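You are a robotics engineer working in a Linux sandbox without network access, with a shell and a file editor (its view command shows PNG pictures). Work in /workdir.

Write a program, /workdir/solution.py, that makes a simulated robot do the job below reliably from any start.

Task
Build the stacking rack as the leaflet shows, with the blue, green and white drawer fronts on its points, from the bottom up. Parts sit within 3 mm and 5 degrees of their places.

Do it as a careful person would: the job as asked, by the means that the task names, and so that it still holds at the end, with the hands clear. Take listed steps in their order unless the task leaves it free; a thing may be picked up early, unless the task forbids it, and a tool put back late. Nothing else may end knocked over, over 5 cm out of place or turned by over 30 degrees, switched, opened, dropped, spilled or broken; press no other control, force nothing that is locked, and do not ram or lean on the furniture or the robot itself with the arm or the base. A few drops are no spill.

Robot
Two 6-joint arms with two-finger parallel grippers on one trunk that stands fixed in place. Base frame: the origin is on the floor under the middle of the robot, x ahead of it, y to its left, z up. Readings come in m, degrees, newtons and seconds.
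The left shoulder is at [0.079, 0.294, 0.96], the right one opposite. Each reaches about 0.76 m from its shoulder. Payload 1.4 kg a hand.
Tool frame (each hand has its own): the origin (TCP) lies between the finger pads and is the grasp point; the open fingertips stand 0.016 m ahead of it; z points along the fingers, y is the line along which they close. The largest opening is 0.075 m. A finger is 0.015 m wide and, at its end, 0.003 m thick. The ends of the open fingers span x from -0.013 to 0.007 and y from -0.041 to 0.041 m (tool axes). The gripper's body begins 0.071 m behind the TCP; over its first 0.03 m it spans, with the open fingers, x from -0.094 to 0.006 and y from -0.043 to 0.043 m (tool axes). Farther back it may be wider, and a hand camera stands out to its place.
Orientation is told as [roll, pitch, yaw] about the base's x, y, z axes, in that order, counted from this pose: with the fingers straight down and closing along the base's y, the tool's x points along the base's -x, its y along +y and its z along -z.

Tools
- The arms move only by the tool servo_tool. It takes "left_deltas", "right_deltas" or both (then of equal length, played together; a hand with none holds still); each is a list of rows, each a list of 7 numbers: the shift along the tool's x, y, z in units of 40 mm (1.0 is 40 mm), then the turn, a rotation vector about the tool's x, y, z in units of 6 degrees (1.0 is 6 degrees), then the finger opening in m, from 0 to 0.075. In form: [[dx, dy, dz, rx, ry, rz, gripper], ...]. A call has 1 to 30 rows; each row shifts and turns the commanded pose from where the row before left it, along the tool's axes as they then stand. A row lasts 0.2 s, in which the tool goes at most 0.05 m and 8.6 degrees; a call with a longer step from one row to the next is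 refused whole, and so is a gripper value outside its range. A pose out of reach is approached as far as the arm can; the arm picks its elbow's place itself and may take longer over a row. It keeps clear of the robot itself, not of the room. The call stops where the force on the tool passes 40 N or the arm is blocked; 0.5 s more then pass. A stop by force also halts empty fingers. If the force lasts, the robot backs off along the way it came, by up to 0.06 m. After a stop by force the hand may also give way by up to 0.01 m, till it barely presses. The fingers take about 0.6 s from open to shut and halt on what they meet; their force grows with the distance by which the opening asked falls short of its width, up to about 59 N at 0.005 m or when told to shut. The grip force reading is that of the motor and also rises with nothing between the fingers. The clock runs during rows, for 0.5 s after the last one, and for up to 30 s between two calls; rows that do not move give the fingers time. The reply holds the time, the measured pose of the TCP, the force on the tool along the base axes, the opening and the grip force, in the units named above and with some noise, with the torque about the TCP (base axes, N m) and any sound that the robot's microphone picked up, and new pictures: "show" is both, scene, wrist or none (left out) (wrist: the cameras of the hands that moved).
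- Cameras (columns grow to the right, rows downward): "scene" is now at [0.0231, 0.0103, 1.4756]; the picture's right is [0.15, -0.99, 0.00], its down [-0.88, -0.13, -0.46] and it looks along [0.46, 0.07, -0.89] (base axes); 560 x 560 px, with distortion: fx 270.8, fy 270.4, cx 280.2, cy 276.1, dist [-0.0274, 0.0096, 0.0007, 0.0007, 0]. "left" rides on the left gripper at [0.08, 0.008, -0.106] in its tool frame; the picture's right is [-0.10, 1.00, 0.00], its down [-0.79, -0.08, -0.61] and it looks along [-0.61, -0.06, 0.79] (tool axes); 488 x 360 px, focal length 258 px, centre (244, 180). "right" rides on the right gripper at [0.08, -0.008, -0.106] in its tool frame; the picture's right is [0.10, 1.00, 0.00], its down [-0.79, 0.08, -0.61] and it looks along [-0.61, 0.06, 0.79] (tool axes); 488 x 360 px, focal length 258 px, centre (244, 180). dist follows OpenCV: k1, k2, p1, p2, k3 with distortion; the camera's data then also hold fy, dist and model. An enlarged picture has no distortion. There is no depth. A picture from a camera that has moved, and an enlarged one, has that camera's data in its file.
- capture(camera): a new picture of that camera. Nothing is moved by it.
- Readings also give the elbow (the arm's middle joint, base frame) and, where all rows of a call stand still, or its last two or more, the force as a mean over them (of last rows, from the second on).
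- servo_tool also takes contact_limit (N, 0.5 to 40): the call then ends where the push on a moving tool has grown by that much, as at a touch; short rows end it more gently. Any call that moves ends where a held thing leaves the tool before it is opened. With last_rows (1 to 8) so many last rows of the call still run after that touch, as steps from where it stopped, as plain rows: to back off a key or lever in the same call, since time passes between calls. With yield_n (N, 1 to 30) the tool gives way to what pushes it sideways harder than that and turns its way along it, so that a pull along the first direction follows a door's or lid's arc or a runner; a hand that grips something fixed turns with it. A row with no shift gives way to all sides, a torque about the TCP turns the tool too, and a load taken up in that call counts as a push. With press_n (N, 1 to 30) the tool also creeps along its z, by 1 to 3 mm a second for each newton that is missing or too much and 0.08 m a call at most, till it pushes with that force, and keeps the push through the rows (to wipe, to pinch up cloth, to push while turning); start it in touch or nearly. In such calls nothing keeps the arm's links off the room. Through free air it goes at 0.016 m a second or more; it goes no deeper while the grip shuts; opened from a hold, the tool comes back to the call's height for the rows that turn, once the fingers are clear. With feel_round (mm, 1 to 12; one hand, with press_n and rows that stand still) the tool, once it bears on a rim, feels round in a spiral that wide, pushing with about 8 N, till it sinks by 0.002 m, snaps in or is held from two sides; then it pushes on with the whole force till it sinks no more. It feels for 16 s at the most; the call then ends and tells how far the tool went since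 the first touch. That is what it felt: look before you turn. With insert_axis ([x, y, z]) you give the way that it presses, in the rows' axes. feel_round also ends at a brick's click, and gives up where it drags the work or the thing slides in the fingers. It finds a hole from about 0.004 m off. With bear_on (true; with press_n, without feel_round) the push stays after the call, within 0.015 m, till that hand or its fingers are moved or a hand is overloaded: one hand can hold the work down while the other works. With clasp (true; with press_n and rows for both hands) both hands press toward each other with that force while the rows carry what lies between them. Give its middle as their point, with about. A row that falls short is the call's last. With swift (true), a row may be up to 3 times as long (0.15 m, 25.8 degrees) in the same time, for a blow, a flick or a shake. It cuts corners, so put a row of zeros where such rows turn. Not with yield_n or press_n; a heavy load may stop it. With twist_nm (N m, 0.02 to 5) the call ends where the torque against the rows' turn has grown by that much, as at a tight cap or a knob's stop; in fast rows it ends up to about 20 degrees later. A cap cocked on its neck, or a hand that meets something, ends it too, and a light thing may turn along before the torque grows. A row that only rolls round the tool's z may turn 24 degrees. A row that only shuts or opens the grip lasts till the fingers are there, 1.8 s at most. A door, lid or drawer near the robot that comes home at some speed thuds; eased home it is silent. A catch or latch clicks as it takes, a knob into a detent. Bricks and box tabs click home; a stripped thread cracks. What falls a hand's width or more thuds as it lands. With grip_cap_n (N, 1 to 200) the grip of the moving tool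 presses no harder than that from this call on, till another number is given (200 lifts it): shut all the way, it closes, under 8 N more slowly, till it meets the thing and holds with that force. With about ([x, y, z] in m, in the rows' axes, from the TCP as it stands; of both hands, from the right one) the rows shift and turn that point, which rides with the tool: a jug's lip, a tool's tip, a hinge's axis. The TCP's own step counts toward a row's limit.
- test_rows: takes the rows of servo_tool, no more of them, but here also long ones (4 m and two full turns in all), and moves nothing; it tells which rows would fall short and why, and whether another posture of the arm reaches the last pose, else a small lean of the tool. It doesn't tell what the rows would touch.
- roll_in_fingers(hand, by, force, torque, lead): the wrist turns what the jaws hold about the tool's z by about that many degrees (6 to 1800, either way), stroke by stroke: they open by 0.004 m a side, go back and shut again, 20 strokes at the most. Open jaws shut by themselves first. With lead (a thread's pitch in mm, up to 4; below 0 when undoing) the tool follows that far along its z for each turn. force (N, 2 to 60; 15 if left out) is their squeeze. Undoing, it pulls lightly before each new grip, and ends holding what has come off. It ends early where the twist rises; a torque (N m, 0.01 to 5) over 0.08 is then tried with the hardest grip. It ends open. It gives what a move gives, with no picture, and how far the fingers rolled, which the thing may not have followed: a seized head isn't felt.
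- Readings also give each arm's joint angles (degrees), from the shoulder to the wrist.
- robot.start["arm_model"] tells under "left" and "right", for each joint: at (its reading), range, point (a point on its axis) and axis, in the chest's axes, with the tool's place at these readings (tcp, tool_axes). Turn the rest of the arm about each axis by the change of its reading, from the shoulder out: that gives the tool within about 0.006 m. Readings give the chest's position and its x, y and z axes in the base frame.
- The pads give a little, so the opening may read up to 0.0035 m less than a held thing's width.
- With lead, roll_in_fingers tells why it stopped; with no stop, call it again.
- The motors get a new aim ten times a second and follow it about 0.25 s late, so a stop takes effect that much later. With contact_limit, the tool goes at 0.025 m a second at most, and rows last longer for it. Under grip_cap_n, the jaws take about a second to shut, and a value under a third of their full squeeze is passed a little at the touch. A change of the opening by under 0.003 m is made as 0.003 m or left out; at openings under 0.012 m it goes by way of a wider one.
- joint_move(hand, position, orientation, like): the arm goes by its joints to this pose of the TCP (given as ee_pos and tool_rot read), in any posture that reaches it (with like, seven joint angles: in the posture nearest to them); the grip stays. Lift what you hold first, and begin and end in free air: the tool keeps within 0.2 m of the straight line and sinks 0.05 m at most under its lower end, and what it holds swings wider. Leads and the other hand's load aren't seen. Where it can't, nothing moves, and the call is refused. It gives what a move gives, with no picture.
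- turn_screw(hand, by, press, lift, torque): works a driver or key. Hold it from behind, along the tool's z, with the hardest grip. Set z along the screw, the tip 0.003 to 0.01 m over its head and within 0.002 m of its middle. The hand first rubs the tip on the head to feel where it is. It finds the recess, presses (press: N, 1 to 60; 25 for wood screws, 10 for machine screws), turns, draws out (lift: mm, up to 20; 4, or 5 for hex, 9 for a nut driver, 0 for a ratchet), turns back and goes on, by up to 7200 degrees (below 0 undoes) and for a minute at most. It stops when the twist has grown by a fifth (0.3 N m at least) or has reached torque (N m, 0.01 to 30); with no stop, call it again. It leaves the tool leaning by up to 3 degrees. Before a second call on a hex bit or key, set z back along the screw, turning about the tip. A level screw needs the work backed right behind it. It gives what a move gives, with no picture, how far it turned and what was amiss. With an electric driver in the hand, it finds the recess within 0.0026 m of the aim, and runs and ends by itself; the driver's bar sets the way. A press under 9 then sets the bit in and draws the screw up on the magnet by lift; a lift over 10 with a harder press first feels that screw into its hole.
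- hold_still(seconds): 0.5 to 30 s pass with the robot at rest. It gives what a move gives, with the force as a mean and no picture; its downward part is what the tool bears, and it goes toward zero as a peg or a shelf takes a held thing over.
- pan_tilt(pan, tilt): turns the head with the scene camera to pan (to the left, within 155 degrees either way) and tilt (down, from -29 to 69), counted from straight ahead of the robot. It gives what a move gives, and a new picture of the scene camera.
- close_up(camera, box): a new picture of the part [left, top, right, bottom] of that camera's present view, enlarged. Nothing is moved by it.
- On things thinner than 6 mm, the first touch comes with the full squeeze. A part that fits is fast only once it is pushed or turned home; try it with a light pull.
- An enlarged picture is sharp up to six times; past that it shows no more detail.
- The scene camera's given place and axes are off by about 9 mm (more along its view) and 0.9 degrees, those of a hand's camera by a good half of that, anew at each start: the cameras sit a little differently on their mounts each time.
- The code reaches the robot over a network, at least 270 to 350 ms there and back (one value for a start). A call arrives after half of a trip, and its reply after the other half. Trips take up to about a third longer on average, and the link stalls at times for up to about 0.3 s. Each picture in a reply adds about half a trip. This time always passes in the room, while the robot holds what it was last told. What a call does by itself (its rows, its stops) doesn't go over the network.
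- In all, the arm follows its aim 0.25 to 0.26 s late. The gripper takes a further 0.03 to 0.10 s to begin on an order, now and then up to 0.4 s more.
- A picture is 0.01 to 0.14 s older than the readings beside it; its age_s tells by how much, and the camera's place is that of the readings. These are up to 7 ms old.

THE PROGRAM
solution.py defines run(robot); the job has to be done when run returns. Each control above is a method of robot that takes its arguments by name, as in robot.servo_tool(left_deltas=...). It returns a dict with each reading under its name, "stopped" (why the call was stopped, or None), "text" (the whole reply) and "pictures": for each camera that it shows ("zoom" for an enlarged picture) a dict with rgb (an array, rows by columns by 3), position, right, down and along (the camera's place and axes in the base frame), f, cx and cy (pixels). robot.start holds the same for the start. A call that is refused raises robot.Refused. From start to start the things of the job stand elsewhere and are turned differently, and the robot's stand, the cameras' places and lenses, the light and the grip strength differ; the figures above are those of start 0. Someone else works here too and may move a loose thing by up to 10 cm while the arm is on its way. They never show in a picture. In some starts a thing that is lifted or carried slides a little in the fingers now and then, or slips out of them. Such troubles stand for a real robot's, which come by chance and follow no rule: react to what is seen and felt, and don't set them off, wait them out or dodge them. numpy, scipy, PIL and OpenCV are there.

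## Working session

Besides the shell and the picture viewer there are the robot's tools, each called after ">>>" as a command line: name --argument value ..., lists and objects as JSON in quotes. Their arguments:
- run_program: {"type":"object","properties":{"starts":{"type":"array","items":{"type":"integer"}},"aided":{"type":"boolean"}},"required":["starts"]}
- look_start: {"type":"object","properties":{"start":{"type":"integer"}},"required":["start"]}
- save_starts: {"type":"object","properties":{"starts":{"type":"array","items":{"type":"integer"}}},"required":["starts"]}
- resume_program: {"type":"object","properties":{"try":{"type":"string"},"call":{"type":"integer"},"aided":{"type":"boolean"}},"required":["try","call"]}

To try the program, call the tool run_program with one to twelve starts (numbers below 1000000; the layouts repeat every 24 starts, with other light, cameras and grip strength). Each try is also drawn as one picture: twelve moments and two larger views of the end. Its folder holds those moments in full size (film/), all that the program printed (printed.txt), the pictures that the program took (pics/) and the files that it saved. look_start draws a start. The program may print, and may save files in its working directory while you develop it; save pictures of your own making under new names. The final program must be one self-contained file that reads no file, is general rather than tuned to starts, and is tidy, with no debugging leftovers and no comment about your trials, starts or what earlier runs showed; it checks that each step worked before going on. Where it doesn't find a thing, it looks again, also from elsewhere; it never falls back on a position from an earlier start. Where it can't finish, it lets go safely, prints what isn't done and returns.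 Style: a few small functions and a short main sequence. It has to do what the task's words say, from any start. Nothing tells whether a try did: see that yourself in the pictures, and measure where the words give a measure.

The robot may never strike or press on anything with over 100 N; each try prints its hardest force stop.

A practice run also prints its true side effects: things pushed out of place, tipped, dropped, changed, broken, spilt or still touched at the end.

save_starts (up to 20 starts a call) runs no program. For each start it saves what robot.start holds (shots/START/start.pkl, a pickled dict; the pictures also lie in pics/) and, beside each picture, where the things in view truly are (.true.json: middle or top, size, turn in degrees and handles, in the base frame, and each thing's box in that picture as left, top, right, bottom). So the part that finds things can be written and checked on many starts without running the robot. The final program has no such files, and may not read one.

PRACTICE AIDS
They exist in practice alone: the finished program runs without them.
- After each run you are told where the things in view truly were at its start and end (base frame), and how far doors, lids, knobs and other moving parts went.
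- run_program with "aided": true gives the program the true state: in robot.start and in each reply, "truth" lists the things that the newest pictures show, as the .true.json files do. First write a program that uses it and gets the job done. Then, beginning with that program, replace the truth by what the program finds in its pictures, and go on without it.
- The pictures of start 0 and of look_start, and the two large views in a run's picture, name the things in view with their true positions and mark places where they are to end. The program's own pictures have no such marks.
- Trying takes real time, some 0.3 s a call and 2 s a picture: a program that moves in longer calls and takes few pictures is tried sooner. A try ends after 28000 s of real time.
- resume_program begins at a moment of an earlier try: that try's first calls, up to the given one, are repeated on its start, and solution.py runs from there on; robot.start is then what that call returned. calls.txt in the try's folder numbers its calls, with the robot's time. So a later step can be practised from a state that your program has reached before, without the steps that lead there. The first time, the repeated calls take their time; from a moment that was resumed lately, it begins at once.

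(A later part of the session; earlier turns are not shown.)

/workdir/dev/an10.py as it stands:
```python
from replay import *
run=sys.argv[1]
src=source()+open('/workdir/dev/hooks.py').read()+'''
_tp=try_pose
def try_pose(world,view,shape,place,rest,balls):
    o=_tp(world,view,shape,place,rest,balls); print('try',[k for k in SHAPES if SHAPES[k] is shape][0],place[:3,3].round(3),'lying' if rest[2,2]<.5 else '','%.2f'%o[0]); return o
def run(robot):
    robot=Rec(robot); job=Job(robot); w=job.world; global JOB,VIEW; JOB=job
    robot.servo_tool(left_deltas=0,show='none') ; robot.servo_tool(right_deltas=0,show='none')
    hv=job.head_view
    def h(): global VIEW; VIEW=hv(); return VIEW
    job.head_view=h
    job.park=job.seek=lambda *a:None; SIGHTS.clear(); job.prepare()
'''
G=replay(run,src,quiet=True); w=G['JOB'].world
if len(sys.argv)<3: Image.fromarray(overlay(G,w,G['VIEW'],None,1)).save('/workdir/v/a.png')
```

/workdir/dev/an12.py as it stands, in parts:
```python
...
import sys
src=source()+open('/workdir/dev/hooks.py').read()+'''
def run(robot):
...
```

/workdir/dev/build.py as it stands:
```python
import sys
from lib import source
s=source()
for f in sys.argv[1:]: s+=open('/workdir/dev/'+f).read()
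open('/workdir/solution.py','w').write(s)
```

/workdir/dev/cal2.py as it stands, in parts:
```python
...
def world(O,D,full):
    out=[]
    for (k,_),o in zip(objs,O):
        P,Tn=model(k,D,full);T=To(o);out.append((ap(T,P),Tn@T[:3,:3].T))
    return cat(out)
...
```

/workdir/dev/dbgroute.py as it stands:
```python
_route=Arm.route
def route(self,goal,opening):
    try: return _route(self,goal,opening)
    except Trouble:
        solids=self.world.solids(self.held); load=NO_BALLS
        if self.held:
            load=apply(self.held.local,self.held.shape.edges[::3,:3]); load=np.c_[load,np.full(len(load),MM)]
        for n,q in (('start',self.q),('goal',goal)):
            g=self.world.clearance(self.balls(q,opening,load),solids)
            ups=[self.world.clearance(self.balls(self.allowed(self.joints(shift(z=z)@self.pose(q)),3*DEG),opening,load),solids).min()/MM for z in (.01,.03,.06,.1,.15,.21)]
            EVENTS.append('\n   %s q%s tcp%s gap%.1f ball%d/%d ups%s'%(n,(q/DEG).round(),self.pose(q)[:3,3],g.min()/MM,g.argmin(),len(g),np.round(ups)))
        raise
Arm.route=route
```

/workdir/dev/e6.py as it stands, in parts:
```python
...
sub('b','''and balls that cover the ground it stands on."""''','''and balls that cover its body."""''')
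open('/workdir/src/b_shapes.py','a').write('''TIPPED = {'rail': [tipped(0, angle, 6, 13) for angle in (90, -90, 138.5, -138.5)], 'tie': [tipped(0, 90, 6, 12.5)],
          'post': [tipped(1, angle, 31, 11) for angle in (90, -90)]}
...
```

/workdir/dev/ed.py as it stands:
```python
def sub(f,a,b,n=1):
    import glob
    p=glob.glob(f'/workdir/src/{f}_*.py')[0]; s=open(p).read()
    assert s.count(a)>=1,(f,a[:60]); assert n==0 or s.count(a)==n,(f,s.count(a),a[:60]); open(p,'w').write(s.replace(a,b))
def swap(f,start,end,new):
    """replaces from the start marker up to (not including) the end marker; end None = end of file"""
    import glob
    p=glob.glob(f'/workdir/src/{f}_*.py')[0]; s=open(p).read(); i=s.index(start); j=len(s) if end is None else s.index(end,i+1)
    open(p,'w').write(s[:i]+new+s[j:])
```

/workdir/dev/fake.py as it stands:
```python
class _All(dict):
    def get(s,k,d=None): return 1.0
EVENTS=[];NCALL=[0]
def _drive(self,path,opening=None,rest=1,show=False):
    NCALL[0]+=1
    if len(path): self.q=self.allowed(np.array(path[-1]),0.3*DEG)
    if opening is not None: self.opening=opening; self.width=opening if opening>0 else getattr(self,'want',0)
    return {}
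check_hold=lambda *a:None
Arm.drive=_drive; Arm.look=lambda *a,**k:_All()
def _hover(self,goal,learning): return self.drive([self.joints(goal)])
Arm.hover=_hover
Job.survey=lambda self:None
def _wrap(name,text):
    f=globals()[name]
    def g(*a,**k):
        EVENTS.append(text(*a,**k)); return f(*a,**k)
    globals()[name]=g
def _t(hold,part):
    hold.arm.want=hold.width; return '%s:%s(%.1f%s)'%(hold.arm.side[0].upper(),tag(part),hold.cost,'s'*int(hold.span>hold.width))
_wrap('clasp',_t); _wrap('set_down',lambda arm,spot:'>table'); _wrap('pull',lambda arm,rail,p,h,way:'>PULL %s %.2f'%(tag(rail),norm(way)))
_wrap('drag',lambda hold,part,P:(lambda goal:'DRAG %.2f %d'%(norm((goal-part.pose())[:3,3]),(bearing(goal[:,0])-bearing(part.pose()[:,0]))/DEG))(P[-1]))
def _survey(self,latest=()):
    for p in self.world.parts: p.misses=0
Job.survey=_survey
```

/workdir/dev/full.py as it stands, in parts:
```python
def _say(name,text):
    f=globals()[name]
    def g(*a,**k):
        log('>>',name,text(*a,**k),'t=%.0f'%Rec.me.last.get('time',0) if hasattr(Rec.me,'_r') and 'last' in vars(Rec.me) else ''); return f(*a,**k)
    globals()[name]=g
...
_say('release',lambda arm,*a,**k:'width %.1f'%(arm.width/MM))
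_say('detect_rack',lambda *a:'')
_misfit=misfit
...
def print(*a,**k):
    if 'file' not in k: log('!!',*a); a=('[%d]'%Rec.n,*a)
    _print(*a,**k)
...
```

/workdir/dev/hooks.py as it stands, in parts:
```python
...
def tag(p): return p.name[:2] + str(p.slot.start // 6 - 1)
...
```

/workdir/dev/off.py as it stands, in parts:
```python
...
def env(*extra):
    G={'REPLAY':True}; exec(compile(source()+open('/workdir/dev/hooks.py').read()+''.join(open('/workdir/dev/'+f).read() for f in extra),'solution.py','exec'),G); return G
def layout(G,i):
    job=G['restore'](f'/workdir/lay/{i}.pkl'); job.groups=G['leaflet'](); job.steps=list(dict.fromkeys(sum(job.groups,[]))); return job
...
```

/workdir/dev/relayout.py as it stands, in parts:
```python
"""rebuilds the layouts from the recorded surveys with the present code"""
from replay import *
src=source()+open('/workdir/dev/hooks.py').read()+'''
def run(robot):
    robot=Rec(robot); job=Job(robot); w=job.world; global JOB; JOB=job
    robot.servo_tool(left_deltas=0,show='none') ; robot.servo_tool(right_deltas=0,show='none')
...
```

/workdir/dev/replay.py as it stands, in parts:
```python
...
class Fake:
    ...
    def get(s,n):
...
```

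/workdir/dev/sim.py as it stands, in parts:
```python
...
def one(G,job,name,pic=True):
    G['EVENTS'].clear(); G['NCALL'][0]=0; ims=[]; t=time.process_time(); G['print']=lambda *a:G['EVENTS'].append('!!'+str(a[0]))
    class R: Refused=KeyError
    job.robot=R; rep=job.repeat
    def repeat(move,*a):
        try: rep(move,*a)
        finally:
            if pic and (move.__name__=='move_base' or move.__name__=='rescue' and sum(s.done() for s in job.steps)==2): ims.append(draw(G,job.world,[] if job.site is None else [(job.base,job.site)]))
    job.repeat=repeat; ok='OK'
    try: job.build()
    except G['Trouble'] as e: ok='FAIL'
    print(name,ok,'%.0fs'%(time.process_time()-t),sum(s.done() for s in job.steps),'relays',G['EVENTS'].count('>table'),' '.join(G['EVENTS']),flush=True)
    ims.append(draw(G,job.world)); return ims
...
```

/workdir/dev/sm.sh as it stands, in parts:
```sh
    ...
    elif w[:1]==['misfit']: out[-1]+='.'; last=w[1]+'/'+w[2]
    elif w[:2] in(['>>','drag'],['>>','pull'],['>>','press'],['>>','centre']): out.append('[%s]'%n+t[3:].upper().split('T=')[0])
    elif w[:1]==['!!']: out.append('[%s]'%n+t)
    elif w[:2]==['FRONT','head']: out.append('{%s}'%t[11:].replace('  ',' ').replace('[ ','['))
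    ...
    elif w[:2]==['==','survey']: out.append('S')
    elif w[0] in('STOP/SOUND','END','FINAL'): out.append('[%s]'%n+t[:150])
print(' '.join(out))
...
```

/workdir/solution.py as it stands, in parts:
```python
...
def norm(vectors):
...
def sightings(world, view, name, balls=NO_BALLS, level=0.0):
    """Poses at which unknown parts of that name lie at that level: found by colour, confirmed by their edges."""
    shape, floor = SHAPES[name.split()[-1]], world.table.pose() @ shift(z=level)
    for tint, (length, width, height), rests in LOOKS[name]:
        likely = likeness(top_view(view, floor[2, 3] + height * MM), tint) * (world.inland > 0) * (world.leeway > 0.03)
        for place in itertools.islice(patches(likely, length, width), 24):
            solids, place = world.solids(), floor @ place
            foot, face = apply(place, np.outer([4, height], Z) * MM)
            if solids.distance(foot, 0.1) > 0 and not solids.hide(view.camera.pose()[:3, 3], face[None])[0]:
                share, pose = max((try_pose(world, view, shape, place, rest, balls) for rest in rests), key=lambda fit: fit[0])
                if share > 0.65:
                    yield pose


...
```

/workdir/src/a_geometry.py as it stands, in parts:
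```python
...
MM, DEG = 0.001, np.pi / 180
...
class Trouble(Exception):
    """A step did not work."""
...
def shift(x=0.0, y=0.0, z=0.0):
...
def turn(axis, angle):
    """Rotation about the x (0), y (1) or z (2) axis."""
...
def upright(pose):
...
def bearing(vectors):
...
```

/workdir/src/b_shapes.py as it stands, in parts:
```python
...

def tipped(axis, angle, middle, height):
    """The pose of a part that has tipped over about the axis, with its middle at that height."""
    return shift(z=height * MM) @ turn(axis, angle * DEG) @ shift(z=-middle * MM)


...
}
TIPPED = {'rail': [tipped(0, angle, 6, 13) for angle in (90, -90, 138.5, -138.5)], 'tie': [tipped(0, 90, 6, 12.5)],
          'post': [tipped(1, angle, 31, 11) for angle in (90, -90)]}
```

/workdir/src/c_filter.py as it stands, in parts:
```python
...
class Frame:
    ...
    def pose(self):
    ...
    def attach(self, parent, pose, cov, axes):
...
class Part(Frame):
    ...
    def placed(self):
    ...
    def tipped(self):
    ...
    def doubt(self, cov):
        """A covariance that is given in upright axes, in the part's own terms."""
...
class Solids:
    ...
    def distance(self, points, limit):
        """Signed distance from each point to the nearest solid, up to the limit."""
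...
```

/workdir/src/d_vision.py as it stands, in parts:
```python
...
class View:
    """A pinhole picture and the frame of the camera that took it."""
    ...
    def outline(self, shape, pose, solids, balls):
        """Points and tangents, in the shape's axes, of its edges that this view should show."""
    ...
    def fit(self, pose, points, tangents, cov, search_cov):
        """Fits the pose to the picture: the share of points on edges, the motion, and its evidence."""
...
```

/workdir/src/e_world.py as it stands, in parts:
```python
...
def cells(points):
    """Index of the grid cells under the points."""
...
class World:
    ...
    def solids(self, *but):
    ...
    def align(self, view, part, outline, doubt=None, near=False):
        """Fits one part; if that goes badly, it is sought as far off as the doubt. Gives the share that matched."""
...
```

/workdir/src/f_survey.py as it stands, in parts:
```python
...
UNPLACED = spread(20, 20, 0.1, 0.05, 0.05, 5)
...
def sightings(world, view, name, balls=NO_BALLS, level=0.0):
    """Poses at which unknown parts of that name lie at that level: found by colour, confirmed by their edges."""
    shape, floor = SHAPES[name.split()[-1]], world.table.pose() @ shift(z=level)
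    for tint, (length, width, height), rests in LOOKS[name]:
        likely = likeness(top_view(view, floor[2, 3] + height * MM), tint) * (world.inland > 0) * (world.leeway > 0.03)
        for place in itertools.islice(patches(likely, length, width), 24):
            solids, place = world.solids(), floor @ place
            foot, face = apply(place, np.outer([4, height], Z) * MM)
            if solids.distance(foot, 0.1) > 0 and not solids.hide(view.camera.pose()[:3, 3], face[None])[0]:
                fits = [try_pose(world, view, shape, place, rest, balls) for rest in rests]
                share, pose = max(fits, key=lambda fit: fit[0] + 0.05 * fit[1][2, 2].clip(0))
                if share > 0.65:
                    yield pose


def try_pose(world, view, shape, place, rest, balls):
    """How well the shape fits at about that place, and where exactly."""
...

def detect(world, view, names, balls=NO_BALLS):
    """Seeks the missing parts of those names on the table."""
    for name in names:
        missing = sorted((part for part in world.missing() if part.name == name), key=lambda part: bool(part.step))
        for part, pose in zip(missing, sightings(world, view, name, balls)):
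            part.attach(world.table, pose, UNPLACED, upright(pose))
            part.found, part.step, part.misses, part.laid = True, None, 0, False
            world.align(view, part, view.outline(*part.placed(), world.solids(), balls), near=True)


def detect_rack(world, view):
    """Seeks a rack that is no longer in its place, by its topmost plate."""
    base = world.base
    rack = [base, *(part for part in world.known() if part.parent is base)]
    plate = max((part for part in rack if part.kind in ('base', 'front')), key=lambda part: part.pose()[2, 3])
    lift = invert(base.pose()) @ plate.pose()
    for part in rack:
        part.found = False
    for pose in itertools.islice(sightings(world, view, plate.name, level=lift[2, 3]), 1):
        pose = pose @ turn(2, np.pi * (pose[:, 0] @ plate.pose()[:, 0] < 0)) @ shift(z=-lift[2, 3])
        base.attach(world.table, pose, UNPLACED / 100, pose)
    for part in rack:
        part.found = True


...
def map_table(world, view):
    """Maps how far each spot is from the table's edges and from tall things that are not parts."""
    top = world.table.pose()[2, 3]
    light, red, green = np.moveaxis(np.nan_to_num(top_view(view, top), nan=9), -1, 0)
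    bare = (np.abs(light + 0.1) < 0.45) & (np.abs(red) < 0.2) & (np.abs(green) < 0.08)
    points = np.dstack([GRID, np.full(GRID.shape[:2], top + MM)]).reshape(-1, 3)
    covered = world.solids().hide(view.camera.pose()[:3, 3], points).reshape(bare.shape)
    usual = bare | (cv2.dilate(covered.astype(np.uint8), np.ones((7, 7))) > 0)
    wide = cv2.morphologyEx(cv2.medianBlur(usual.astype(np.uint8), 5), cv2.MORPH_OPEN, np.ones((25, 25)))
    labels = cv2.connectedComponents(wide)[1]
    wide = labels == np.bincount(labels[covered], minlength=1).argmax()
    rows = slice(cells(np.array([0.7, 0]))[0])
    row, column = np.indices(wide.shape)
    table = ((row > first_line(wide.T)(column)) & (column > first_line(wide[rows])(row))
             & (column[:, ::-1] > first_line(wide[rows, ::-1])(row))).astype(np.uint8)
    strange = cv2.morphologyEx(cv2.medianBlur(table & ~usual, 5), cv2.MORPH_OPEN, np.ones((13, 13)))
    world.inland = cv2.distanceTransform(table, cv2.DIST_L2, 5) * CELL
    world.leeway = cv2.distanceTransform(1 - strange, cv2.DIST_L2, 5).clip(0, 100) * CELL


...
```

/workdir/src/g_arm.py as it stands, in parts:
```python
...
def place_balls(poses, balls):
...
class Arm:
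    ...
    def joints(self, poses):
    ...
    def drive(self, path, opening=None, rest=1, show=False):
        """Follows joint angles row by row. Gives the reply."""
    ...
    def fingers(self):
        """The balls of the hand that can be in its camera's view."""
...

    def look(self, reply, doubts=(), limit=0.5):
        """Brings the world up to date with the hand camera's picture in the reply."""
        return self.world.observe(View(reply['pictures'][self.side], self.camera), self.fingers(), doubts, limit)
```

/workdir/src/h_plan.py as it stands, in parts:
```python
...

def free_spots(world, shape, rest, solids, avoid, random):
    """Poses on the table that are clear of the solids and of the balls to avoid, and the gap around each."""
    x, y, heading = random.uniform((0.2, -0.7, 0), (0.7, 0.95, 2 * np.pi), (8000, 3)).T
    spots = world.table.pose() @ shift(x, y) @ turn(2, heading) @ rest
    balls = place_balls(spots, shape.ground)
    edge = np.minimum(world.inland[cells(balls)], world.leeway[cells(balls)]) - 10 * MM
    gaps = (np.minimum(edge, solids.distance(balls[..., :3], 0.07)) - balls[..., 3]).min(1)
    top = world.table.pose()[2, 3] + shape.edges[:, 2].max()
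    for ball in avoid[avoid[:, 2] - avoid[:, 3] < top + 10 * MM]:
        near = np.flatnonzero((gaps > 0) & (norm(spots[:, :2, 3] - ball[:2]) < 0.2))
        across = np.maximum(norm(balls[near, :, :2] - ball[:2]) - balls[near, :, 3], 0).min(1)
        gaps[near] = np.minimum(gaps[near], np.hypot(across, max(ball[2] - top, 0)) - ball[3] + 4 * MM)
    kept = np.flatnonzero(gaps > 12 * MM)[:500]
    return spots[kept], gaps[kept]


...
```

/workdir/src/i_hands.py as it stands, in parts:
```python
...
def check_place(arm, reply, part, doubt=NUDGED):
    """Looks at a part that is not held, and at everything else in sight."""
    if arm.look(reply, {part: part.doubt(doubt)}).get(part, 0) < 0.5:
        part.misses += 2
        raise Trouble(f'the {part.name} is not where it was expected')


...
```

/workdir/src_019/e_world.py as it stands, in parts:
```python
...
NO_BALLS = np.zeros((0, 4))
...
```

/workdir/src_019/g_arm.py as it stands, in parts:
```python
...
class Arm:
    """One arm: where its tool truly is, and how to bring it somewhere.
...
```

```bash
cd /workdir/dev; sed -i 's/self.allowed(np.array(path\[-1\]),0.3\*DEG)/self.allowed(np.array(path[-1]))/' fake.py; sed -i 's/@self.pose(q)),3\*DEG)/@self.pose(q)))/' dbgroute.py; (python3 relayout.py 0 1 2 3 4 5 & python3 relayout.py 6 7 8 9 10 11; wait) 2>&1 | tail -20; (timeout 550 python3 sim.py 0 1 2 3 4 5 & timeout 550 python3 sim.py 6 7 8 9 10 11; wait) 2>&1 | cut -c1-900
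```

```text
6 [] [] 0.7375
7 [] [] 0.7345
8 [] [] 0.7353
9 [] [] 0.7361
10 [] [] 0.7388
11 [] [] 0.7398
0 [] [] 0.7402
1 [] [] 0.7392
2 [] [] 0.7361
3 [] [] 0.7349
4 [] [] 0.7361
5 [] [] 0.735
6 FAIL 14s 2 relays 10 L:ti4(1.1) >table DRAG 0.06 27 L:ba0(2.6) L:ra7(1.7s) L:ra11(0.3) L:bl1(0.0) !!Trouble: the blue front does not go home. !!Trouble: there is no room to put the blue front down. >table L:bl1(0.2) !!Trouble: the blue front does not go home. >table L:bl1(0.2) !!Trouble: the blue front does not go home. >table L:bl1(0.1) !!Trouble: the blue front does not go home. >table L:bl1(0.3) !!Trouble: the blue front does not go home. >table L:bl1(0.2) !!Trouble: the blue front does not go home. >table L:bl1(0.2) !!Trouble: the blue front does not go home. >table L:bl1(0.2) !!Trouble: the blue front does not go home. >table L:bl1(0.2) !!Trouble: the blue front does not go home. >table L:bl1(0.1) !!Trouble: the blue front does not go home.
0 FAIL 18s 2 relays 12 L:ti4(2.8) >table R:ti5(3.4) >table DRAG 0.10 -45 L:ba0(2.5) L:ra11(0.3) L:ra10(0.3) L:bl1(0.0) !!Trouble: the blue front does not go home. >table L:bl1(0.1) !!Trouble: the blue front does not go home. >table L:bl1(0.2) !!Trouble: the blue front does not go home. >table L:bl1(0.2) !!Trouble: the blue front does not go home. >table L:bl1(0.2) !!Trouble: the blue front does not go home. >table L:bl1(0.1) !!Trouble: the blue front does not go home. >table L:bl1(0.2) !!Trouble: the blue front does not go home. >table L:bl1(0.1) !!Trouble: the blue front does not go home. >table L:bl1(0.2) !!Trouble: the blue front does not go home. >table L:bl1(0.2) !!Trouble: the blue front does not go home. >table L:bl1(0.1) !!Trouble: the blue front does not go home.
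7 FAIL 16s 2 relays 11 L:ti4(2.0) >table DRAG 0.07 -35 L:ba0(1.9) L:ra8(0.2) L:ra9(0.3) L:bl1(0.0) !!Trouble: the blue front does not go home. >table L:bl1(0.3) !!Trouble: the blue front does not go home. >table L:bl1(0.3) !!Trouble: the blue front does not go home. >table L:bl1(0.2) !!Trouble: the blue front does not go home. >table L:bl1(0.2) !!Trouble: the blue front does not go home. >table L:bl1(0.1) !!Trouble: the blue front does not go home. >table L:bl1(0.3) !!Trouble: the blue front does not go home. >table L:bl1(0.1) !!Trouble: the blue front does not go home. >table L:bl1(0.2) !!Trouble: the blue front does not go home. >table L:bl1(0.6) !!Trouble: the blue front does not go home. >table L:bl1(0.3) !!Trouble: the blue front does not go home.
1 OK 27s 19 relays 12 L:ti4(0.6) >table DRAG 0.09 31 L:ba0(1.7) L:ra10(0.3) L:ra8(0.3) L:bl1(0.0) !!Trouble: the blue front does not go home. >table L:bl1(0.1) !!Trouble: the blue front does not go home. >table L:bl1(0.3) !!Trouble: the blue front does not go home. >table L:bl1(0.8) !!Trouble: the blue front does not go home. >table L:bl1(0.1) L:po12(0.0) R:po19(0.0) L:po15(0.1) L:po14(0.1) R:ra6(0.3) L:ra11(0.4) L:gr2(0.1) !!Trouble: the green front does not go home. >table L:gr2(0.1) !!Trouble: the green front does not go home. >table L:gr2(0.1) !!Trouble: the green front does not go home. >table L:gr2(0.2) L:po17(0.3) R:po18(0.1) L:po16(0.3) R:po13(0.3) R:ra7(0.4) R:ra9(2.9s) L:wh3(0.0) !!Trouble: the white front does not go home. >table L:wh3(0.2) !!Trouble: the white front does not go home. >table L:wh3(0.2) !!Trouble: the white front does not go home. >table L:wh3(0.2) !!Trouble: t
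8 FAIL 17s 2 relays 11 L:ra8(0.5) >table DRAG 0.23 -55 L:ba0(5.2) L:ra8(0.3) L:ra9(0.3) L:bl1(0.0) !!Trouble: the blue front does not go home. >table L:bl1(0.1) !!Trouble: the blue front does not go home. >table L:bl1(0.1) !!Trouble: the blue front does not go home. >table L:bl1(0.3) !!Trouble: the blue front does not go home. >table L:bl1(0.5) !!Trouble: the blue front does not go home. >table L:bl1(0.4) !!Trouble: the blue front does not go home. >table L:bl1(0.2) !!Trouble: the blue front does not go home. >table L:bl1(0.0) !!Trouble: the blue front does not go home. >table L:bl1(0.2) !!Trouble: the blue front does not go home. >table L:bl1(0.4) !!Trouble: the blue front does not go home. >table L:bl1(0.4) !!Trouble: the blue front does not go home.
9 FAIL 16s 2 relays 10 DRAG 0.02 9 L:ba0(1.8) L:ra10(0.2) L:ra11(0.2) L:bl1(0.0) !!Trouble: the blue front does not go home. >table L:bl1(0.2) !!Trouble: the blue front does not go home. >table L:bl1(0.2) !!Trouble: the blue front does not go home. >table L:bl1(0.3) !!Trouble: the blue front does not go home. >table L:bl1(0.3) !!Trouble: the blue front does not go home. >table L:bl1(0.2) !!Trouble: the blue front does not go home. >table L:bl1(0.4) !!Trouble: the blue front does not go home. >table L:bl1(0.4) !!Trouble: the blue front does not go home. >table L:bl1(0.1) !!Trouble: the blue front does not go home. >table L:bl1(0.1) !!Trouble: the blue front does not go home. >table L:bl1(0.2) !!Trouble: the blue front does not go home.
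2 FAIL 24s 2 relays 13 L:bl1(0.4) >table L:ti4(1.3) >table DRAG 0.07 -35 L:ba0(2.3) L:ra7(0.3) L:ra10(0.3) L:ra9(3.4s) >table L:bl1(0.1) !!Trouble: the blue front does not go home. >table L:bl1(0.4) !!Trouble: the blue front does not go home. >table L:bl1(0.2) !!Trouble: the blue front does not go home. >table L:bl1(0.2) !!Trouble: the blue front does not go home. >table L:bl1(0.2) !!Trouble: the blue front does not go home. >table L:bl1(0.4) !!Trouble: the blue front does not go home. >table L:bl1(0.3) !!Trouble: the blue front does not go home. >table L:bl1(0.8) !!Trouble: the blue front does not go home. >table L:bl1(0.5) !!Trouble: the blue front does not go home. >table L:bl1(0.3) !!Trouble: the blue front does not go home. >table L:bl1(0.3) !!Trouble: the blue front does not go home.
3 FAIL 14s 2 relays 9 L:ti4(1.9) >table DRAG 0.06 -27 L:ba0(2.1) L:ra9(0.2) L:ra8(0.2) L:bl1(0.1) !!Trouble: the blue front does not go home. >table L:bl1(0.2) !!Trouble: the blue front does not go home. >table L:bl1(0.4) !!Trouble: the blue front does not go home. >table L:bl1(0.4) !!Trouble: the blue front does not go home. >table L:bl1(0.4) !!Trouble: the blue front does not go home. !!Trouble: there is no room to put the blue front down. !!Trouble: there is no room to put the blue front down. >table L:bl1(0.1) !!Trouble: the blue front does not go home. >table L:bl1(0.3) !!Trouble: the blue front does not go home. >table L:bl1(0.7) !!Trouble: the blue front does not go home. >table L:bl1(0.5) !!Trouble: the blue front does not go home.
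4 FAIL 16s 2 relays 11 L:ti4(0.8) >table DRAG 0.09 33 L:ba0(2.0) L:ra6(0.3) L:ra10(0.3) L:bl1(0.1) !!Trouble: the blue front does not go home. >table L:bl1(0.3) !!Trouble: the blue front does not go home. >table L:bl1(0.2) !!Trouble: the blue front does not go home. >table L:bl1(0.2) !!Trouble: the blue front does not go home. >table L:bl1(0.9) !!Trouble: the blue front does not go home. >table L:bl1(0.3) !!Trouble: the blue front does not go home. >table L:bl1(0.6) !!Trouble: the blue front does not go home. >table L:bl1(1.1) !!Trouble: the blue front does not go home. >table L:bl1(1.2) !!Trouble: the blue front does not go home. >table L:bl1(0.7) !!Trouble: the blue front does not go home. >table L:bl1(0.3) !!Trouble: the blue front does not go home.
5 FAIL 17s 2 relays 11 L:ti4(1.4) >table DRAG 0.07 -35 L:ba0(2.2) L:ra10(0.2) L:ra11(0.3) L:bl1(0.2) !!Trouble: the blue front does not go home. >table L:bl1(0.1) !!Trouble: the blue front does not go home. >table L:bl1(0.5) !!Trouble: the blue front does not go home. >table L:bl1(0.2) !!Trouble: the blue front does not go home. >table L:bl1(0.3) !!Trouble: the blue front does not go home. >table L:bl1(0.6) !!Trouble: the blue front does not go home. >table L:bl1(0.8) !!Trouble: the blue front does not go home. >table L:bl1(0.8) !!Trouble: the blue front does not go home. >table L:bl1(1.3) !!Trouble: the blue front does not go home. >table L:bl1(0.7) !!Trouble: the blue front does not go home. >table !!Trouble: the blue front does not go home.
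10 FAIL 56s 16 relays 17 L:ti4(0.7) >table DRAG 0.05 19 L:ba0(1.9) L:ra11(0.2) L:ra7(0.4) L:bl1(0.0) !!Trouble: the blue front does not go home. >table L:bl1(0.1) !!Trouble: the blue front does not go home. >table L:bl1(0.1) !!Trouble: the blue front does not go home. !!Trouble: there is no room to put the blue front down. >table L:bl1(0.2) L:po19(0.1) R:po13(0.0) L:po14(0.2) R:po17(0.2) R:ra10(0.2) R:ra8(0.7) L:gr2(0.1) !!Trouble: the green front does not go home. >table L:gr2(0.3) R:po12(0.4) R:po18(0.0) L:po15(0.4) R:po16(0.3) R:ti5(1.3) >PULL ra6 0.16 >table R:ra6(0.4) R:ti5(1.7) >PULL ra9 0.10 >table R:ra9(2.1s) L:wh3(0.1) !!Trouble: the white front does not go home. >table L:wh3(0.2) !!Trouble: the white front does not go home. >table L:wh3(0.3) !!Trouble: the white front does not go home. >table L:wh3(0.6) !!Trouble: the white front does not go home. >table L:wh3(0.5) !!Trouble: t
11 FAIL 12s 2 relays 10 L:ra9(0.2) L:ra10(0.5) L:bl1(0.0) !!Trouble: the blue front does not go home. >table L:bl1(0.2) !!Trouble: the blue front does not go home. >table L:bl1(0.1) !!Trouble: the blue front does not go home. >table L:bl1(0.1) !!Trouble: the blue front does not go home. >table L:bl1(0.1) !!Trouble: the blue front does not go home. >table L:bl1(0.2) !!Trouble: the blue front does not go home. >table L:bl1(0.2) !!Trouble: the blue front does not go home. >table L:bl1(0.1) !!Trouble: the blue front does not go home. >table L:bl1(0.3) !!Trouble: the blue front does not go home. >table L:bl1(0.4) !!Trouble: the blue front does not go home. >table L:bl1(0.2) !!Trouble: the blue front does not go home.
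```

```bash
cd /workdir/dev; cat >> fake.py <<'E'
Arm.plumb=lambda self,goal,start,end,step,show=False:self.drive([self.joints(shift(z=end)@goal)])
_wrap('topple',lambda hold,part:'TOPPLE '+tag(part))
E
python3 - <<'P'
from ed import *
swap('h',"def free_spots(","    top = world.table",'''def free_spots(world, shape, rest, solids, avoid, random):
    """Poses on the table that are clear of the solids and of the balls to avoid, and the gap around each."""
    x, y, heading = random.uniform((0.2, -0.7, 0), (0.7, 0.95, 2 * np.pi), (int(3000 * len(shape.ground) ** 0.7), 3)).T
    spots = world.table.pose() @ shift(x, y) @ turn(2, heading) @ rest
    balls = place_balls(spots, shape.ground)
    edge = np.minimum(world.inland[cells(balls)], world.leeway[cells(balls)]) - 10 * MM
    gaps = (np.minimum(edge, solids.distance(balls[..., :3], 0.07)) - balls[..., 3]).min(1)
''')
P
sed -i "s/' '.join(G\['EVENTS'\]),flush=True)/' '.join(e for e in G['EVENTS'] if not re.match(r'.:(po|bl|gr|wh|ra)..?\\\\(0\\\\..\\\\)',e))[:600],flush=True)/; 1a import re" sim.py; (timeout 550 python3 sim.py 0 1 2 3 4 5 & timeout 550 python3 sim.py 6 7 8 9 10 11; wait) 2>&1 | cut -c1-700
```

```text
6 OK 15s 19 relays 3 L:ti4(1.1) >table DRAG 0.06 27 L:ba0(2.6) L:ra7(1.7s) >table >table L:ti4(0.9) L:ti5(0.7)
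0 OK 21s 19 relays 3 L:ti4(2.8) >table R:ti5(3.4) >table DRAG 0.10 -45 L:ba0(2.5) L:ra7(1.8s) L:ra6(3.5s) L:ti4(2.1) >PULL ra9 0.05 >table L:ra9(1.5s) L:ti4(0.6) L:ti5(1.3)
1 OK 15s 19 relays 1 L:ti4(0.6) >table DRAG 0.09 31 L:ba0(1.7) R:ra9(2.9s) L:ti4(0.5) L:ti5(0.7)
7 OK 26s 19 relays 2 L:ti4(1.8) >table DRAG 0.07 -35 L:ba0(1.9) L:ra6(2.1s) L:ti4(1.1) >PULL ra7 0.10 >table L:ti4(0.5) L:ti5(3.6)
Traceback (most recent call last):
  File "/workdir/dev/sim.py", line 19, in <module>
    for i in map(int,sys.argv[1:]): pickle.dump(one(G,layout(G,i),i),open(f'/tmp/sim{i}.pkl','wb'))
                                                ~~~^^^^^^^^^^^^^^^^^
  File "/workdir/dev/sim.py", line 13, in one
    try: job.build()
         ~~~~~~~~~^^
  File "solution.py", line 1919, in build
  File "/workdir/dev/sim.py", line 9, in repeat
    try: rep(move,*a)
         ~~~^^^^^^^^^
  File "solution.py", line 1902, in repeat
  File "solution.py", line 1808, in fit
  File "solution.py", line 1571, in seek
    paths = trail(start, pin, ways, 0.22)
                        ^^^^^^^^^^^^^^^^^
  File "solution.py", line 759, in mosaic
    count = 1 + int(np.ceil(norm(np.subtract(b, a)) / (1.4 * radius)))
             ^^^^^^^^^^^^^^
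AttributeError: type object 'R' has no attribute 'close_up'
2 OK 35s 19 relays 4 >table L:ti4(1.5) >table DRAG 0.07 -35 L:ba0(2.3) L:ra9(3.4s) >table R:po14(2.3) L:ra8(1.2s) R:ti5(1.3) >PULL ra6 0.16 >table L:ra6(1.7s) L:ti5(0.7) L:ti4(0.5)
Traceback (most recent call last):
  File "/workdir/dev/sim.py", line 19, in <module>
    for i in map(int,sys.argv[1:]): pickle.dump(one(G,layout(G,i),i),open(f'/tmp/sim{i}.pkl','wb'))
                                                ~~~^^^^^^^^^^^^^^^^^
  File "/workdir/dev/sim.py", line 13, in one
    try: job.build()
         ~~~~~~~~~^^
  File "solution.py", line 1919, in build
  File "/workdir/dev/sim.py", line 9, in repeat
    try: rep(move,*a)
         ~~~^^^^^^^^^
  File "solution.py", line 1902, in repeat
  File "solution.py", line 1808, in fit
  File "solution.py", line 1571, in seek
    paths = trail(start, pin, ways, 0.22)
                        ^^^^^^^^^^^^^^^^^
  File "solution.py", line 759, in mosaic
    count = 1 + int(np.ceil(norm(np.subtract(b, a)) / (1.4 * radius)))
             ^^^^^^^^^^^^^^
AttributeError: type object 'R' has no attribute 'close_up'
```

```bash
cd /workdir/dev; python3 - <<'P'
from off import *
G=env()
for i in range(12):
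    j=layout(G,i); print(i,[(G['tag'](p),p.pose()[:3,3].round(3),p.pose()[2,2].round(2)) for p in j.world.parts if p.tipped()])
P
python3 an10.py 014_start75 x | grep -E "rail|tie" | awk '{k=$2" "$3" "$4; a[k]=a[k]" "$NF} END{for(k in a) print k,a[k]}' | cut -c1-200 | head -30
```

```text
0 []
1 []
2 []
3 [('ra7', array([0.55, 0.05, 0.75]), np.float64(-0.75))]
4 []
5 []
6 []
7 []
8 [('ra11', array([ 0.38, -0.1 ,  0.75]), np.float64(-0.75))]
9 []
10 []
11 []
rail [0.28 0.  0.96 0.52 0.53 0.82 0.59
rail [0.46 0.02  0.94 0.63 0.55 0.88 0.44
tie [0.35 0.3  0.91 0.53
rail [0.55 0.05  0.88 0.61 0.61 0.83 0.94
rail [0.35 0.06  0.86 0.53 0.56 0.84 0.55
tie [0.29 0.27  0.90 0.42
rail [0.75 0.26  0.83 0.54 0.49 0.77 0.85
rail [0.61 0.03  0.89 0.71 0.70 0.80 0.93
```

```bash
cd /workdir/dev; cat replay.py; cat tee.py | head -30; ls ../runs/019_start131 | head
```

```text
"""replay.py RUN [experiment files] ; env SHOW=call numbers, QUIET"""
from lib import *
import numpy as np
class End(BaseException): pass
class Fake:
    class Refused(Exception): pass
    def __init__(s,d):
        s.d=d;f=open(d+'/calls.pkl','rb');s.calls=[]
        try:
            while 1: s.calls.append(pickle.load(f))
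        except (EOFError,pickle.UnpicklingError): pass
        s.files={};it={c:iter(sorted(glob.glob(f'{d}/pics/*_{c}.png'),key=lambda f:int(os.path.basename(f).split('_')[0]))) for c in ('left','right','scene','zoom')}
        for n,c in enumerate(s.calls):
            for cam in c[2].get('pictures') or {}: s.files[n,cam]=next(it[cam],None)
        s.n=0;s.start=s.get(0);s.strict=True
    def get(s,n):
        r=dict(s.calls[n][2])
        if r.get('pictures'):
            r['pictures']={c:dict(p,rgb=np.array(Image.open(s.files[n,c]).convert('RGB'))) for c,p in r['pictures'].items()}
        return r
    def __getattr__(s,name):
        def f(**k):
            s.n+=1
            if s.n>=len(s.calls) or s.n>int(os.environ.get('UPTO',1e9)): raise End
            if s.calls[s.n][0]!=name or set(k)!=set(s.calls[s.n][1]) or k.get('show')!=s.calls[s.n][1].get('show'): print('DIVERGED at',s.n,name,s.calls[s.n][0]); raise End
            return s.get(s.n)
        return f
def replay(run,src=None,on_view=None,quiet=False):
    d=glob.glob(f'/workdir/runs/{run}')[0]; G={'REPLAY':True,'ON_VIEW':on_view and (lambda *a:on_view(G,*a))}
    exec(compile(src or open(d+'/solution.py').read(),'solution.py','exec'),G)
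    if quiet: G['log']=lambda *a:None
    try: G["run"](Fake(d))
    except Exception as e: print("TROUBLE",repr(e))
    except End: pass
    return G
if __name__=='__main__':
    show=[int(x) for x in os.environ.get('SHOW','').split()];ims=[];lab=[]
    if show: os.environ.setdefault('UPTO',str(max(show)))
    def on_view(G,world,view,balls,out):
        if G['Rec'].n in show:
            sc=float(os.environ.get('SC',1.6)); lab.append(G['Rec'].n)
            if view.size[0]<600: ims.append(overlay(G,world,view,balls,sc,out))
            else:
                z=float(os.environ.get('HZ',1.5)); o=overlay(G,world,view,balls,z,out) if not os.environ.get('RAW') else np.array(Image.fromarray(view.rgb).resize((int(1800*z),int(1200*z)),Image.BICUBIC))
                at=world.base.pose()[:3,3]+[0,0,.1] if not os.environ.get('AT') else np.array(eval(os.environ['AT']))
                u,v=(view.project(G['apply'](G['invert'](view.camera.pose()),at[None]))[0]*z).astype(int); w,h=int(244*sc),int(180*sc)
                ims.append(o[max(v-h,0):v+h,max(u-w,0):u+w])
    src=source()+''.join(open('/workdir/dev/'+f).read() for f in sys.argv[2:]) if len(sys.argv)>2 else None
    replay(sys.argv[1],src,on_view,bool(os.environ.get('QUIET',show)))
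    if ims: mont(ims,'/workdir/v/a.png',min(len(ims),int(os.environ.get('COLS',2))),1,lab)
"""tee.py RUN : one-step comparison of the present observe with the run's own"""
from replay import *
import copy,re
run=sys.argv[1]; d=glob.glob(f'/workdir/runs/{run}')[0]
G={'REPLAY':True}; exec(compile(open(d+'/solution.py').read(),'s','exec'),G); G['log']=lambda *a:None; G['_print']=lambda *a,**k:None
new=open('/workdir/src/e_world.py').read(); new=new[new.index('class World'):].replace('class World','class NewWorld'); exec(new,G)
W,N=G['World'],G['NewWorld']; old=W.observe; R=[]; T=[0,0]
def observe(w,view,balls=G['NO_BALLS'],doubts=(),limit=.5):
    B=w.belief; cov=B.cov.copy(); st=[dict(vars(u)) for u in B.unknowns]; w.__class__=N; t=time.process_time()
    a=w.observe(view,balls,doubts,limit); T[0]+=time.process_time()-t; pa=np.linalg.inv(view.camera.pose())@w.base.pose()
    w.__class__=W; B.cov=cov
    for u,s in zip(B.unknowns,st): vars(u).update(s)
    t=time.process_time(); b=old(w,view,balls,doubts,limit); T[1]+=time.process_time()-t; pb=np.linalg.inv(view.camera.pose())@w.base.pose()
    k=[p for p in a if p in b and p.parent in(w.table,w.base)]
    if k: R.append((G['Rec'].n,np.mean([a[p] for p in k]),np.mean([b[p] for p in k]),len(k),np.linalg.norm((np.linalg.inv(pa)@pb)[:3,3])*1e3))
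    return b
W.observe=observe
try: G['run'](Fake(d))
except End: pass
R=np.array(R); f=lambda S:' '.join('%d:%.2f>%.2f'%(r[0],r[2],r[1]) for r in S[:14])
print(run,'n',len(R),'mean old %.3f new %.3f'%(R[:,2].mean(),R[:,1].mean()),'cpu %.0f %.0f'%(T[1],T[0]),'\n better',f(R[R[:,1]>R[:,2]+.07]),'\n worse',f(R[R[:,1]<R[:,2]-.05]))
calls.pkl
calls.txt
dev.log
film
film.png
pics
printed.txt
snap
solution.py
```

```bash
cd /workdir/dev; cat > tip.py <<'P'
"""tip.py RUN..: shares of all rests for rails/ties on the table in the wrist pictures where they are the doubted part"""
from replay import *
b=open('/workdir/src/b_shapes.py').read()
for run in sys.argv[1:]:
    d=glob.glob(f'/workdir/runs/{run}')[0]
    G={'REPLAY':True}; exec(compile(open(d+'/solution.py').read(),'s','exec'),G); G['log']=lambda *a:None; G['_print']=lambda *a,**k:None
    exec(b[b.index('def tipped'):b.index('PINS =')]+b[b.index('TIPPED ='):],G)
    W=G['World']; old=W.observe; R=[]
    def observe(w,view,balls=G['NO_BALLS'],doubts=(),limit=.5):
        out=old(w,view,balls,doubts,limit)
        for p in doubts:
            if view.size[0]<600 and p.kind in('rail','tie') and p.parent is w.table and p.found:
                p.found=False; T=p.pose(); place=w.table.pose()@G['shift'](*T[:2,3])@G['turn'](2,G['bearing'](T[:,0]))
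                s=[G['try_pose'](w,view,p.shape,place,r,balls)[0] for r in [np.eye(4),*G['TIPPED'][p.kind]]]; p.found=True
                R.append((G['Rec'].n,p.kind,out.get(p,0),s[0],max(s[1:]),np.linalg.norm((view.camera.pose()-T)[:3,3])))
        return out
    W.observe=observe
    try: G['run'](Fake(d))
    except End: pass
    print(run,len(R),'up %.2f tipped %.2f'%(np.median([r[3] for r in R]),np.median([r[4] for r in R])),' '.join('%d%s:%.2f/%.2f/%.2f'%(r[0],r[1][0],*r[2:5]) for r in sorted(R,key=lambda r:r[3]-r[4])[:6]),flush=True)
P
(timeout 570 python3 tip.py 019_start12{0,2,4,6} & timeout 570 python3 tip.py 019_start1{21,23,25,31}; wait) 2>&1 | cut -c1-300
```

```text
019_start121 8 up 0.90 tipped 0.57 64r:0.87/0.90/0.64 22t:0.84/0.83/0.55 66r:0.87/0.91/0.62 77r:0.89/0.92/0.60 65r:0.87/0.89/0.56 78r:0.89/0.92/0.58
019_start120 34 up 0.88 tipped 0.58 434r:0.65/0.00/0.00 22t:0.68/0.70/0.68 422t:0.90/0.93/0.84 21t:0.77/0.78/0.62 211r:0.91/0.89/0.72 481t:0.82/0.83/0.60
019_start123 24 up 0.88 tipped 0.53 394t:0.80/0.79/0.68 396t:0.70/0.72/0.59 395t:0.73/0.73/0.59 344r:0.89/0.89/0.74 384t:0.88/0.81/0.51 74r:0.90/0.91/0.59
019_start122 20 up 0.90 tipped 0.51 196r:0.88/0.88/0.73 197r:0.86/0.88/0.69 195r:0.91/0.90/0.61 33t:0.82/0.84/0.51 75r:0.89/0.90/0.57 87r:0.89/0.91/0.58
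019_start125 36 up 0.88 tipped 0.54 449r:0.39/0.41/0.65 390r:0.00/0.00/0.00 431r:0.00/0.00/0.00 512t:0.71/0.72/0.61 22t:0.77/0.78/0.68 21t:0.80/0.82/0.63
019_start124 27 up 0.88 tipped 0.54 288r:0.32/0.45/0.55 274r:0.87/0.88/0.77 275r:0.89/0.88/0.68 299r:0.87/0.88/0.66 22t:0.76/0.80/0.51 169r:0.94/0.94/0.64
s:378: RuntimeWarning: divide by zero encountered in divide
s:378: RuntimeWarning: invalid value encountered in divide
019_start131 19 up 0.90 tipped 0.53 21r:0.89/0.89/0.63 376r:0.87/0.87/0.61 22r:0.90/0.90/0.61 208r:0.81/0.82/0.52 210r:0.85/0.85/0.53 23r:0.91/0.91/0.57
019_start126 26 up 0.87 tipped 0.53 438t:0.78/0.79/0.67 422t:0.94/0.92/0.76 385r:0.83/0.79/0.63 383r:0.83/0.79/0.58 384r:0.85/0.81/0.58 421t:0.95/0.93/0.70
```

```bash
cd /workdir/dev; cat > e10.py <<'E'
from ed import *
sub('f',"fit[0] + 0.05 * fit[1][2, 2].clip(0))","fit[0] + 0.15 * fit[1][2, 2].clip(0))")
swap('f',"def detect(world","def detect_rack(",'''def adopt(world, view, part, pose, balls):
    """Takes the part to be lying on the table at that pose."""
    part.attach(world.table, pose, UNPLACED, upright(pose))
    part.found, part.step, part.misses, part.laid = True, None, 0, False
    world.align(view, part, view.outline(*part.placed(), world.solids(), balls), near=True)


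def detect(world, view, names, balls=NO_BALLS):
    """Seeks the missing parts of those names on the table."""
    for name in names:
        missing = sorted((part for part in world.missing() if part.name == name), key=lambda part: bool(part.step))
        for part, pose in zip(missing, sightings(world, view, name, balls)):
            adopt(world, view, part, pose, balls)


def lies_otherwise(world, view, part, share, balls):
    """Whether a close view shows a rail or tie to lie on another of its faces; if so, that is adopted."""
    if share > 0.8 or part.kind not in ('rail', 'tie') or part.parent is not world.table:
        return False
    middle = part.pose() @ shift(z=6 * MM)
    place = world.table.pose() @ shift(*middle[:2, 3]) @ turn(2, bearing(middle[:, 0]))
    part.found = False
    fits = [try_pose(world, view, part.shape, place, rest, balls) for rest in (np.eye(4), *TIPPED[part.kind])]
    part.found = True
    best, pose = max(fits, key=lambda fit: fit[0])
    if best < max(0.7, share + 0.12) or pose[:, 2] @ middle[:, 2] > 0.9:
        return False
    adopt(world, view, part, pose, balls)
    return True


''')
swap('g',"    def look(self",None,'''    def view(self, reply):
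        return View(reply['pictures'][self.side], self.camera)

    def look(self, reply, doubts=(), limit=0.5):
        """Brings the world up to date with the hand camera's picture in the reply."""
        return self.world.observe(self.view(reply), self.fingers(), doubts, limit)
''')
sub('i',"""    if arm.look(reply, {part: part.doubt(doubt)}).get(part, 0) < 0.5:
""","""    share = arm.look(reply, {part: part.doubt(doubt)}).get(part, 0)
    if lies_otherwise(arm.world, arm.view(reply), part, share, arm.fingers()):
        raise Trouble(f'the {part.name} lies on another face')
    if share < 0.5:
""")
E
python3 e10.py; echo "Arm.view=lambda *a:None" >> fake.py; (python3 relayout.py 3 & python3 relayout.py 8; wait); (timeout 550 python3 sim.py 3 4 5 10 & timeout 550 python3 sim.py 8 9 11; wait) 2>&1 | cut -c1-700
```

```text
8 [] [] 0.735
3 [] [] 0.7324
3 OK 15s 19 relays 2 L:ti4(1.7) >table DRAG 0.06 -27 L:ba0(2.0) L:gr2(2.2) L:ra10(1.3) L:ra6(1.4s) L:ti4(0.7) R:ti5(1.8) >table L:ti5(0.4)
8 OK 22s 19 relays 3 >table DRAG 0.23 -55 L:ba0(5.2) L:ra7(1.4) R:ra6(2.5) R:ti5(1.5) >PULL ra10 0.16 >table >table L:ti5(1.1) L:ti4(0.5)
4 OK 25s 19 relays 2 L:ti4(0.8) >table DRAG 0.09 33 L:ba0(2.0) L:ra7(3.0s) R:ra9(2.2s) >table L:ti4(0.6) L:ti5(0.4)
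9 OK 26s 19 relays 1 DRAG 0.02 9 L:ba0(1.8) L:ra9(0.8s) L:po13(2.3) R:ra6(2.9s) L:ti4(3.6) >PULL ra7 0.16 >table L:ra7(1.2s) L:ti4(0.9) L:ti5(0.8)
11 OK 16s 19 relays 1 R:ra7(2.8) R:ra8(1.3s) >table L:ti5(0.8) L:ti4(1.0)
5 OK 33s 19 relays 3 L:ti4(1.4) >table DRAG 0.07 -35 L:ba0(2.2) L:gr2(2.5) L:po16(1.0) L:ti4(1.3) >PULL ra7 0.10 >table L:ti4(1.4) >PULL ra9 0.16 >table L:ti4(0.7) L:ti5(3.6)
10 OK 37s 19 relays 3 L:ti4(0.7) >table DRAG 0.05 19 L:ba0(1.9) R:ti5(1.3) >PULL ra6 0.16 >table R:ti5(1.8) >PULL ra9 0.10 >table R:ra9(2.2s) L:ti4(0.7) L:ti5(0.5)
```

```bash
cd /workdir/dev; python3 - <<'P'
s=open('hooks.py').read()
s=s.replace("_say('detect_rack'","_say('topple',lambda hold,part:tag(part))\n_say('detect_rack'")
open('hooks.py','w').write(s)
s=open('sm.sh').read()
s=s.replace("['>>','centre']","['>>','topple']").replace("out.append('[%s]'%n+t)","out.append('[%s]'%n+t.replace('Trouble: ','').replace('the ','')[:90])").replace("t[:150])","t[:24]+'..'+t[45:90] if w[0]!='END' else t)")
open('sm.sh','w').write(s)
P
python3 build.py hooks.py full.py; cp -r ../src ../src_021
```

```text
(no output)
```

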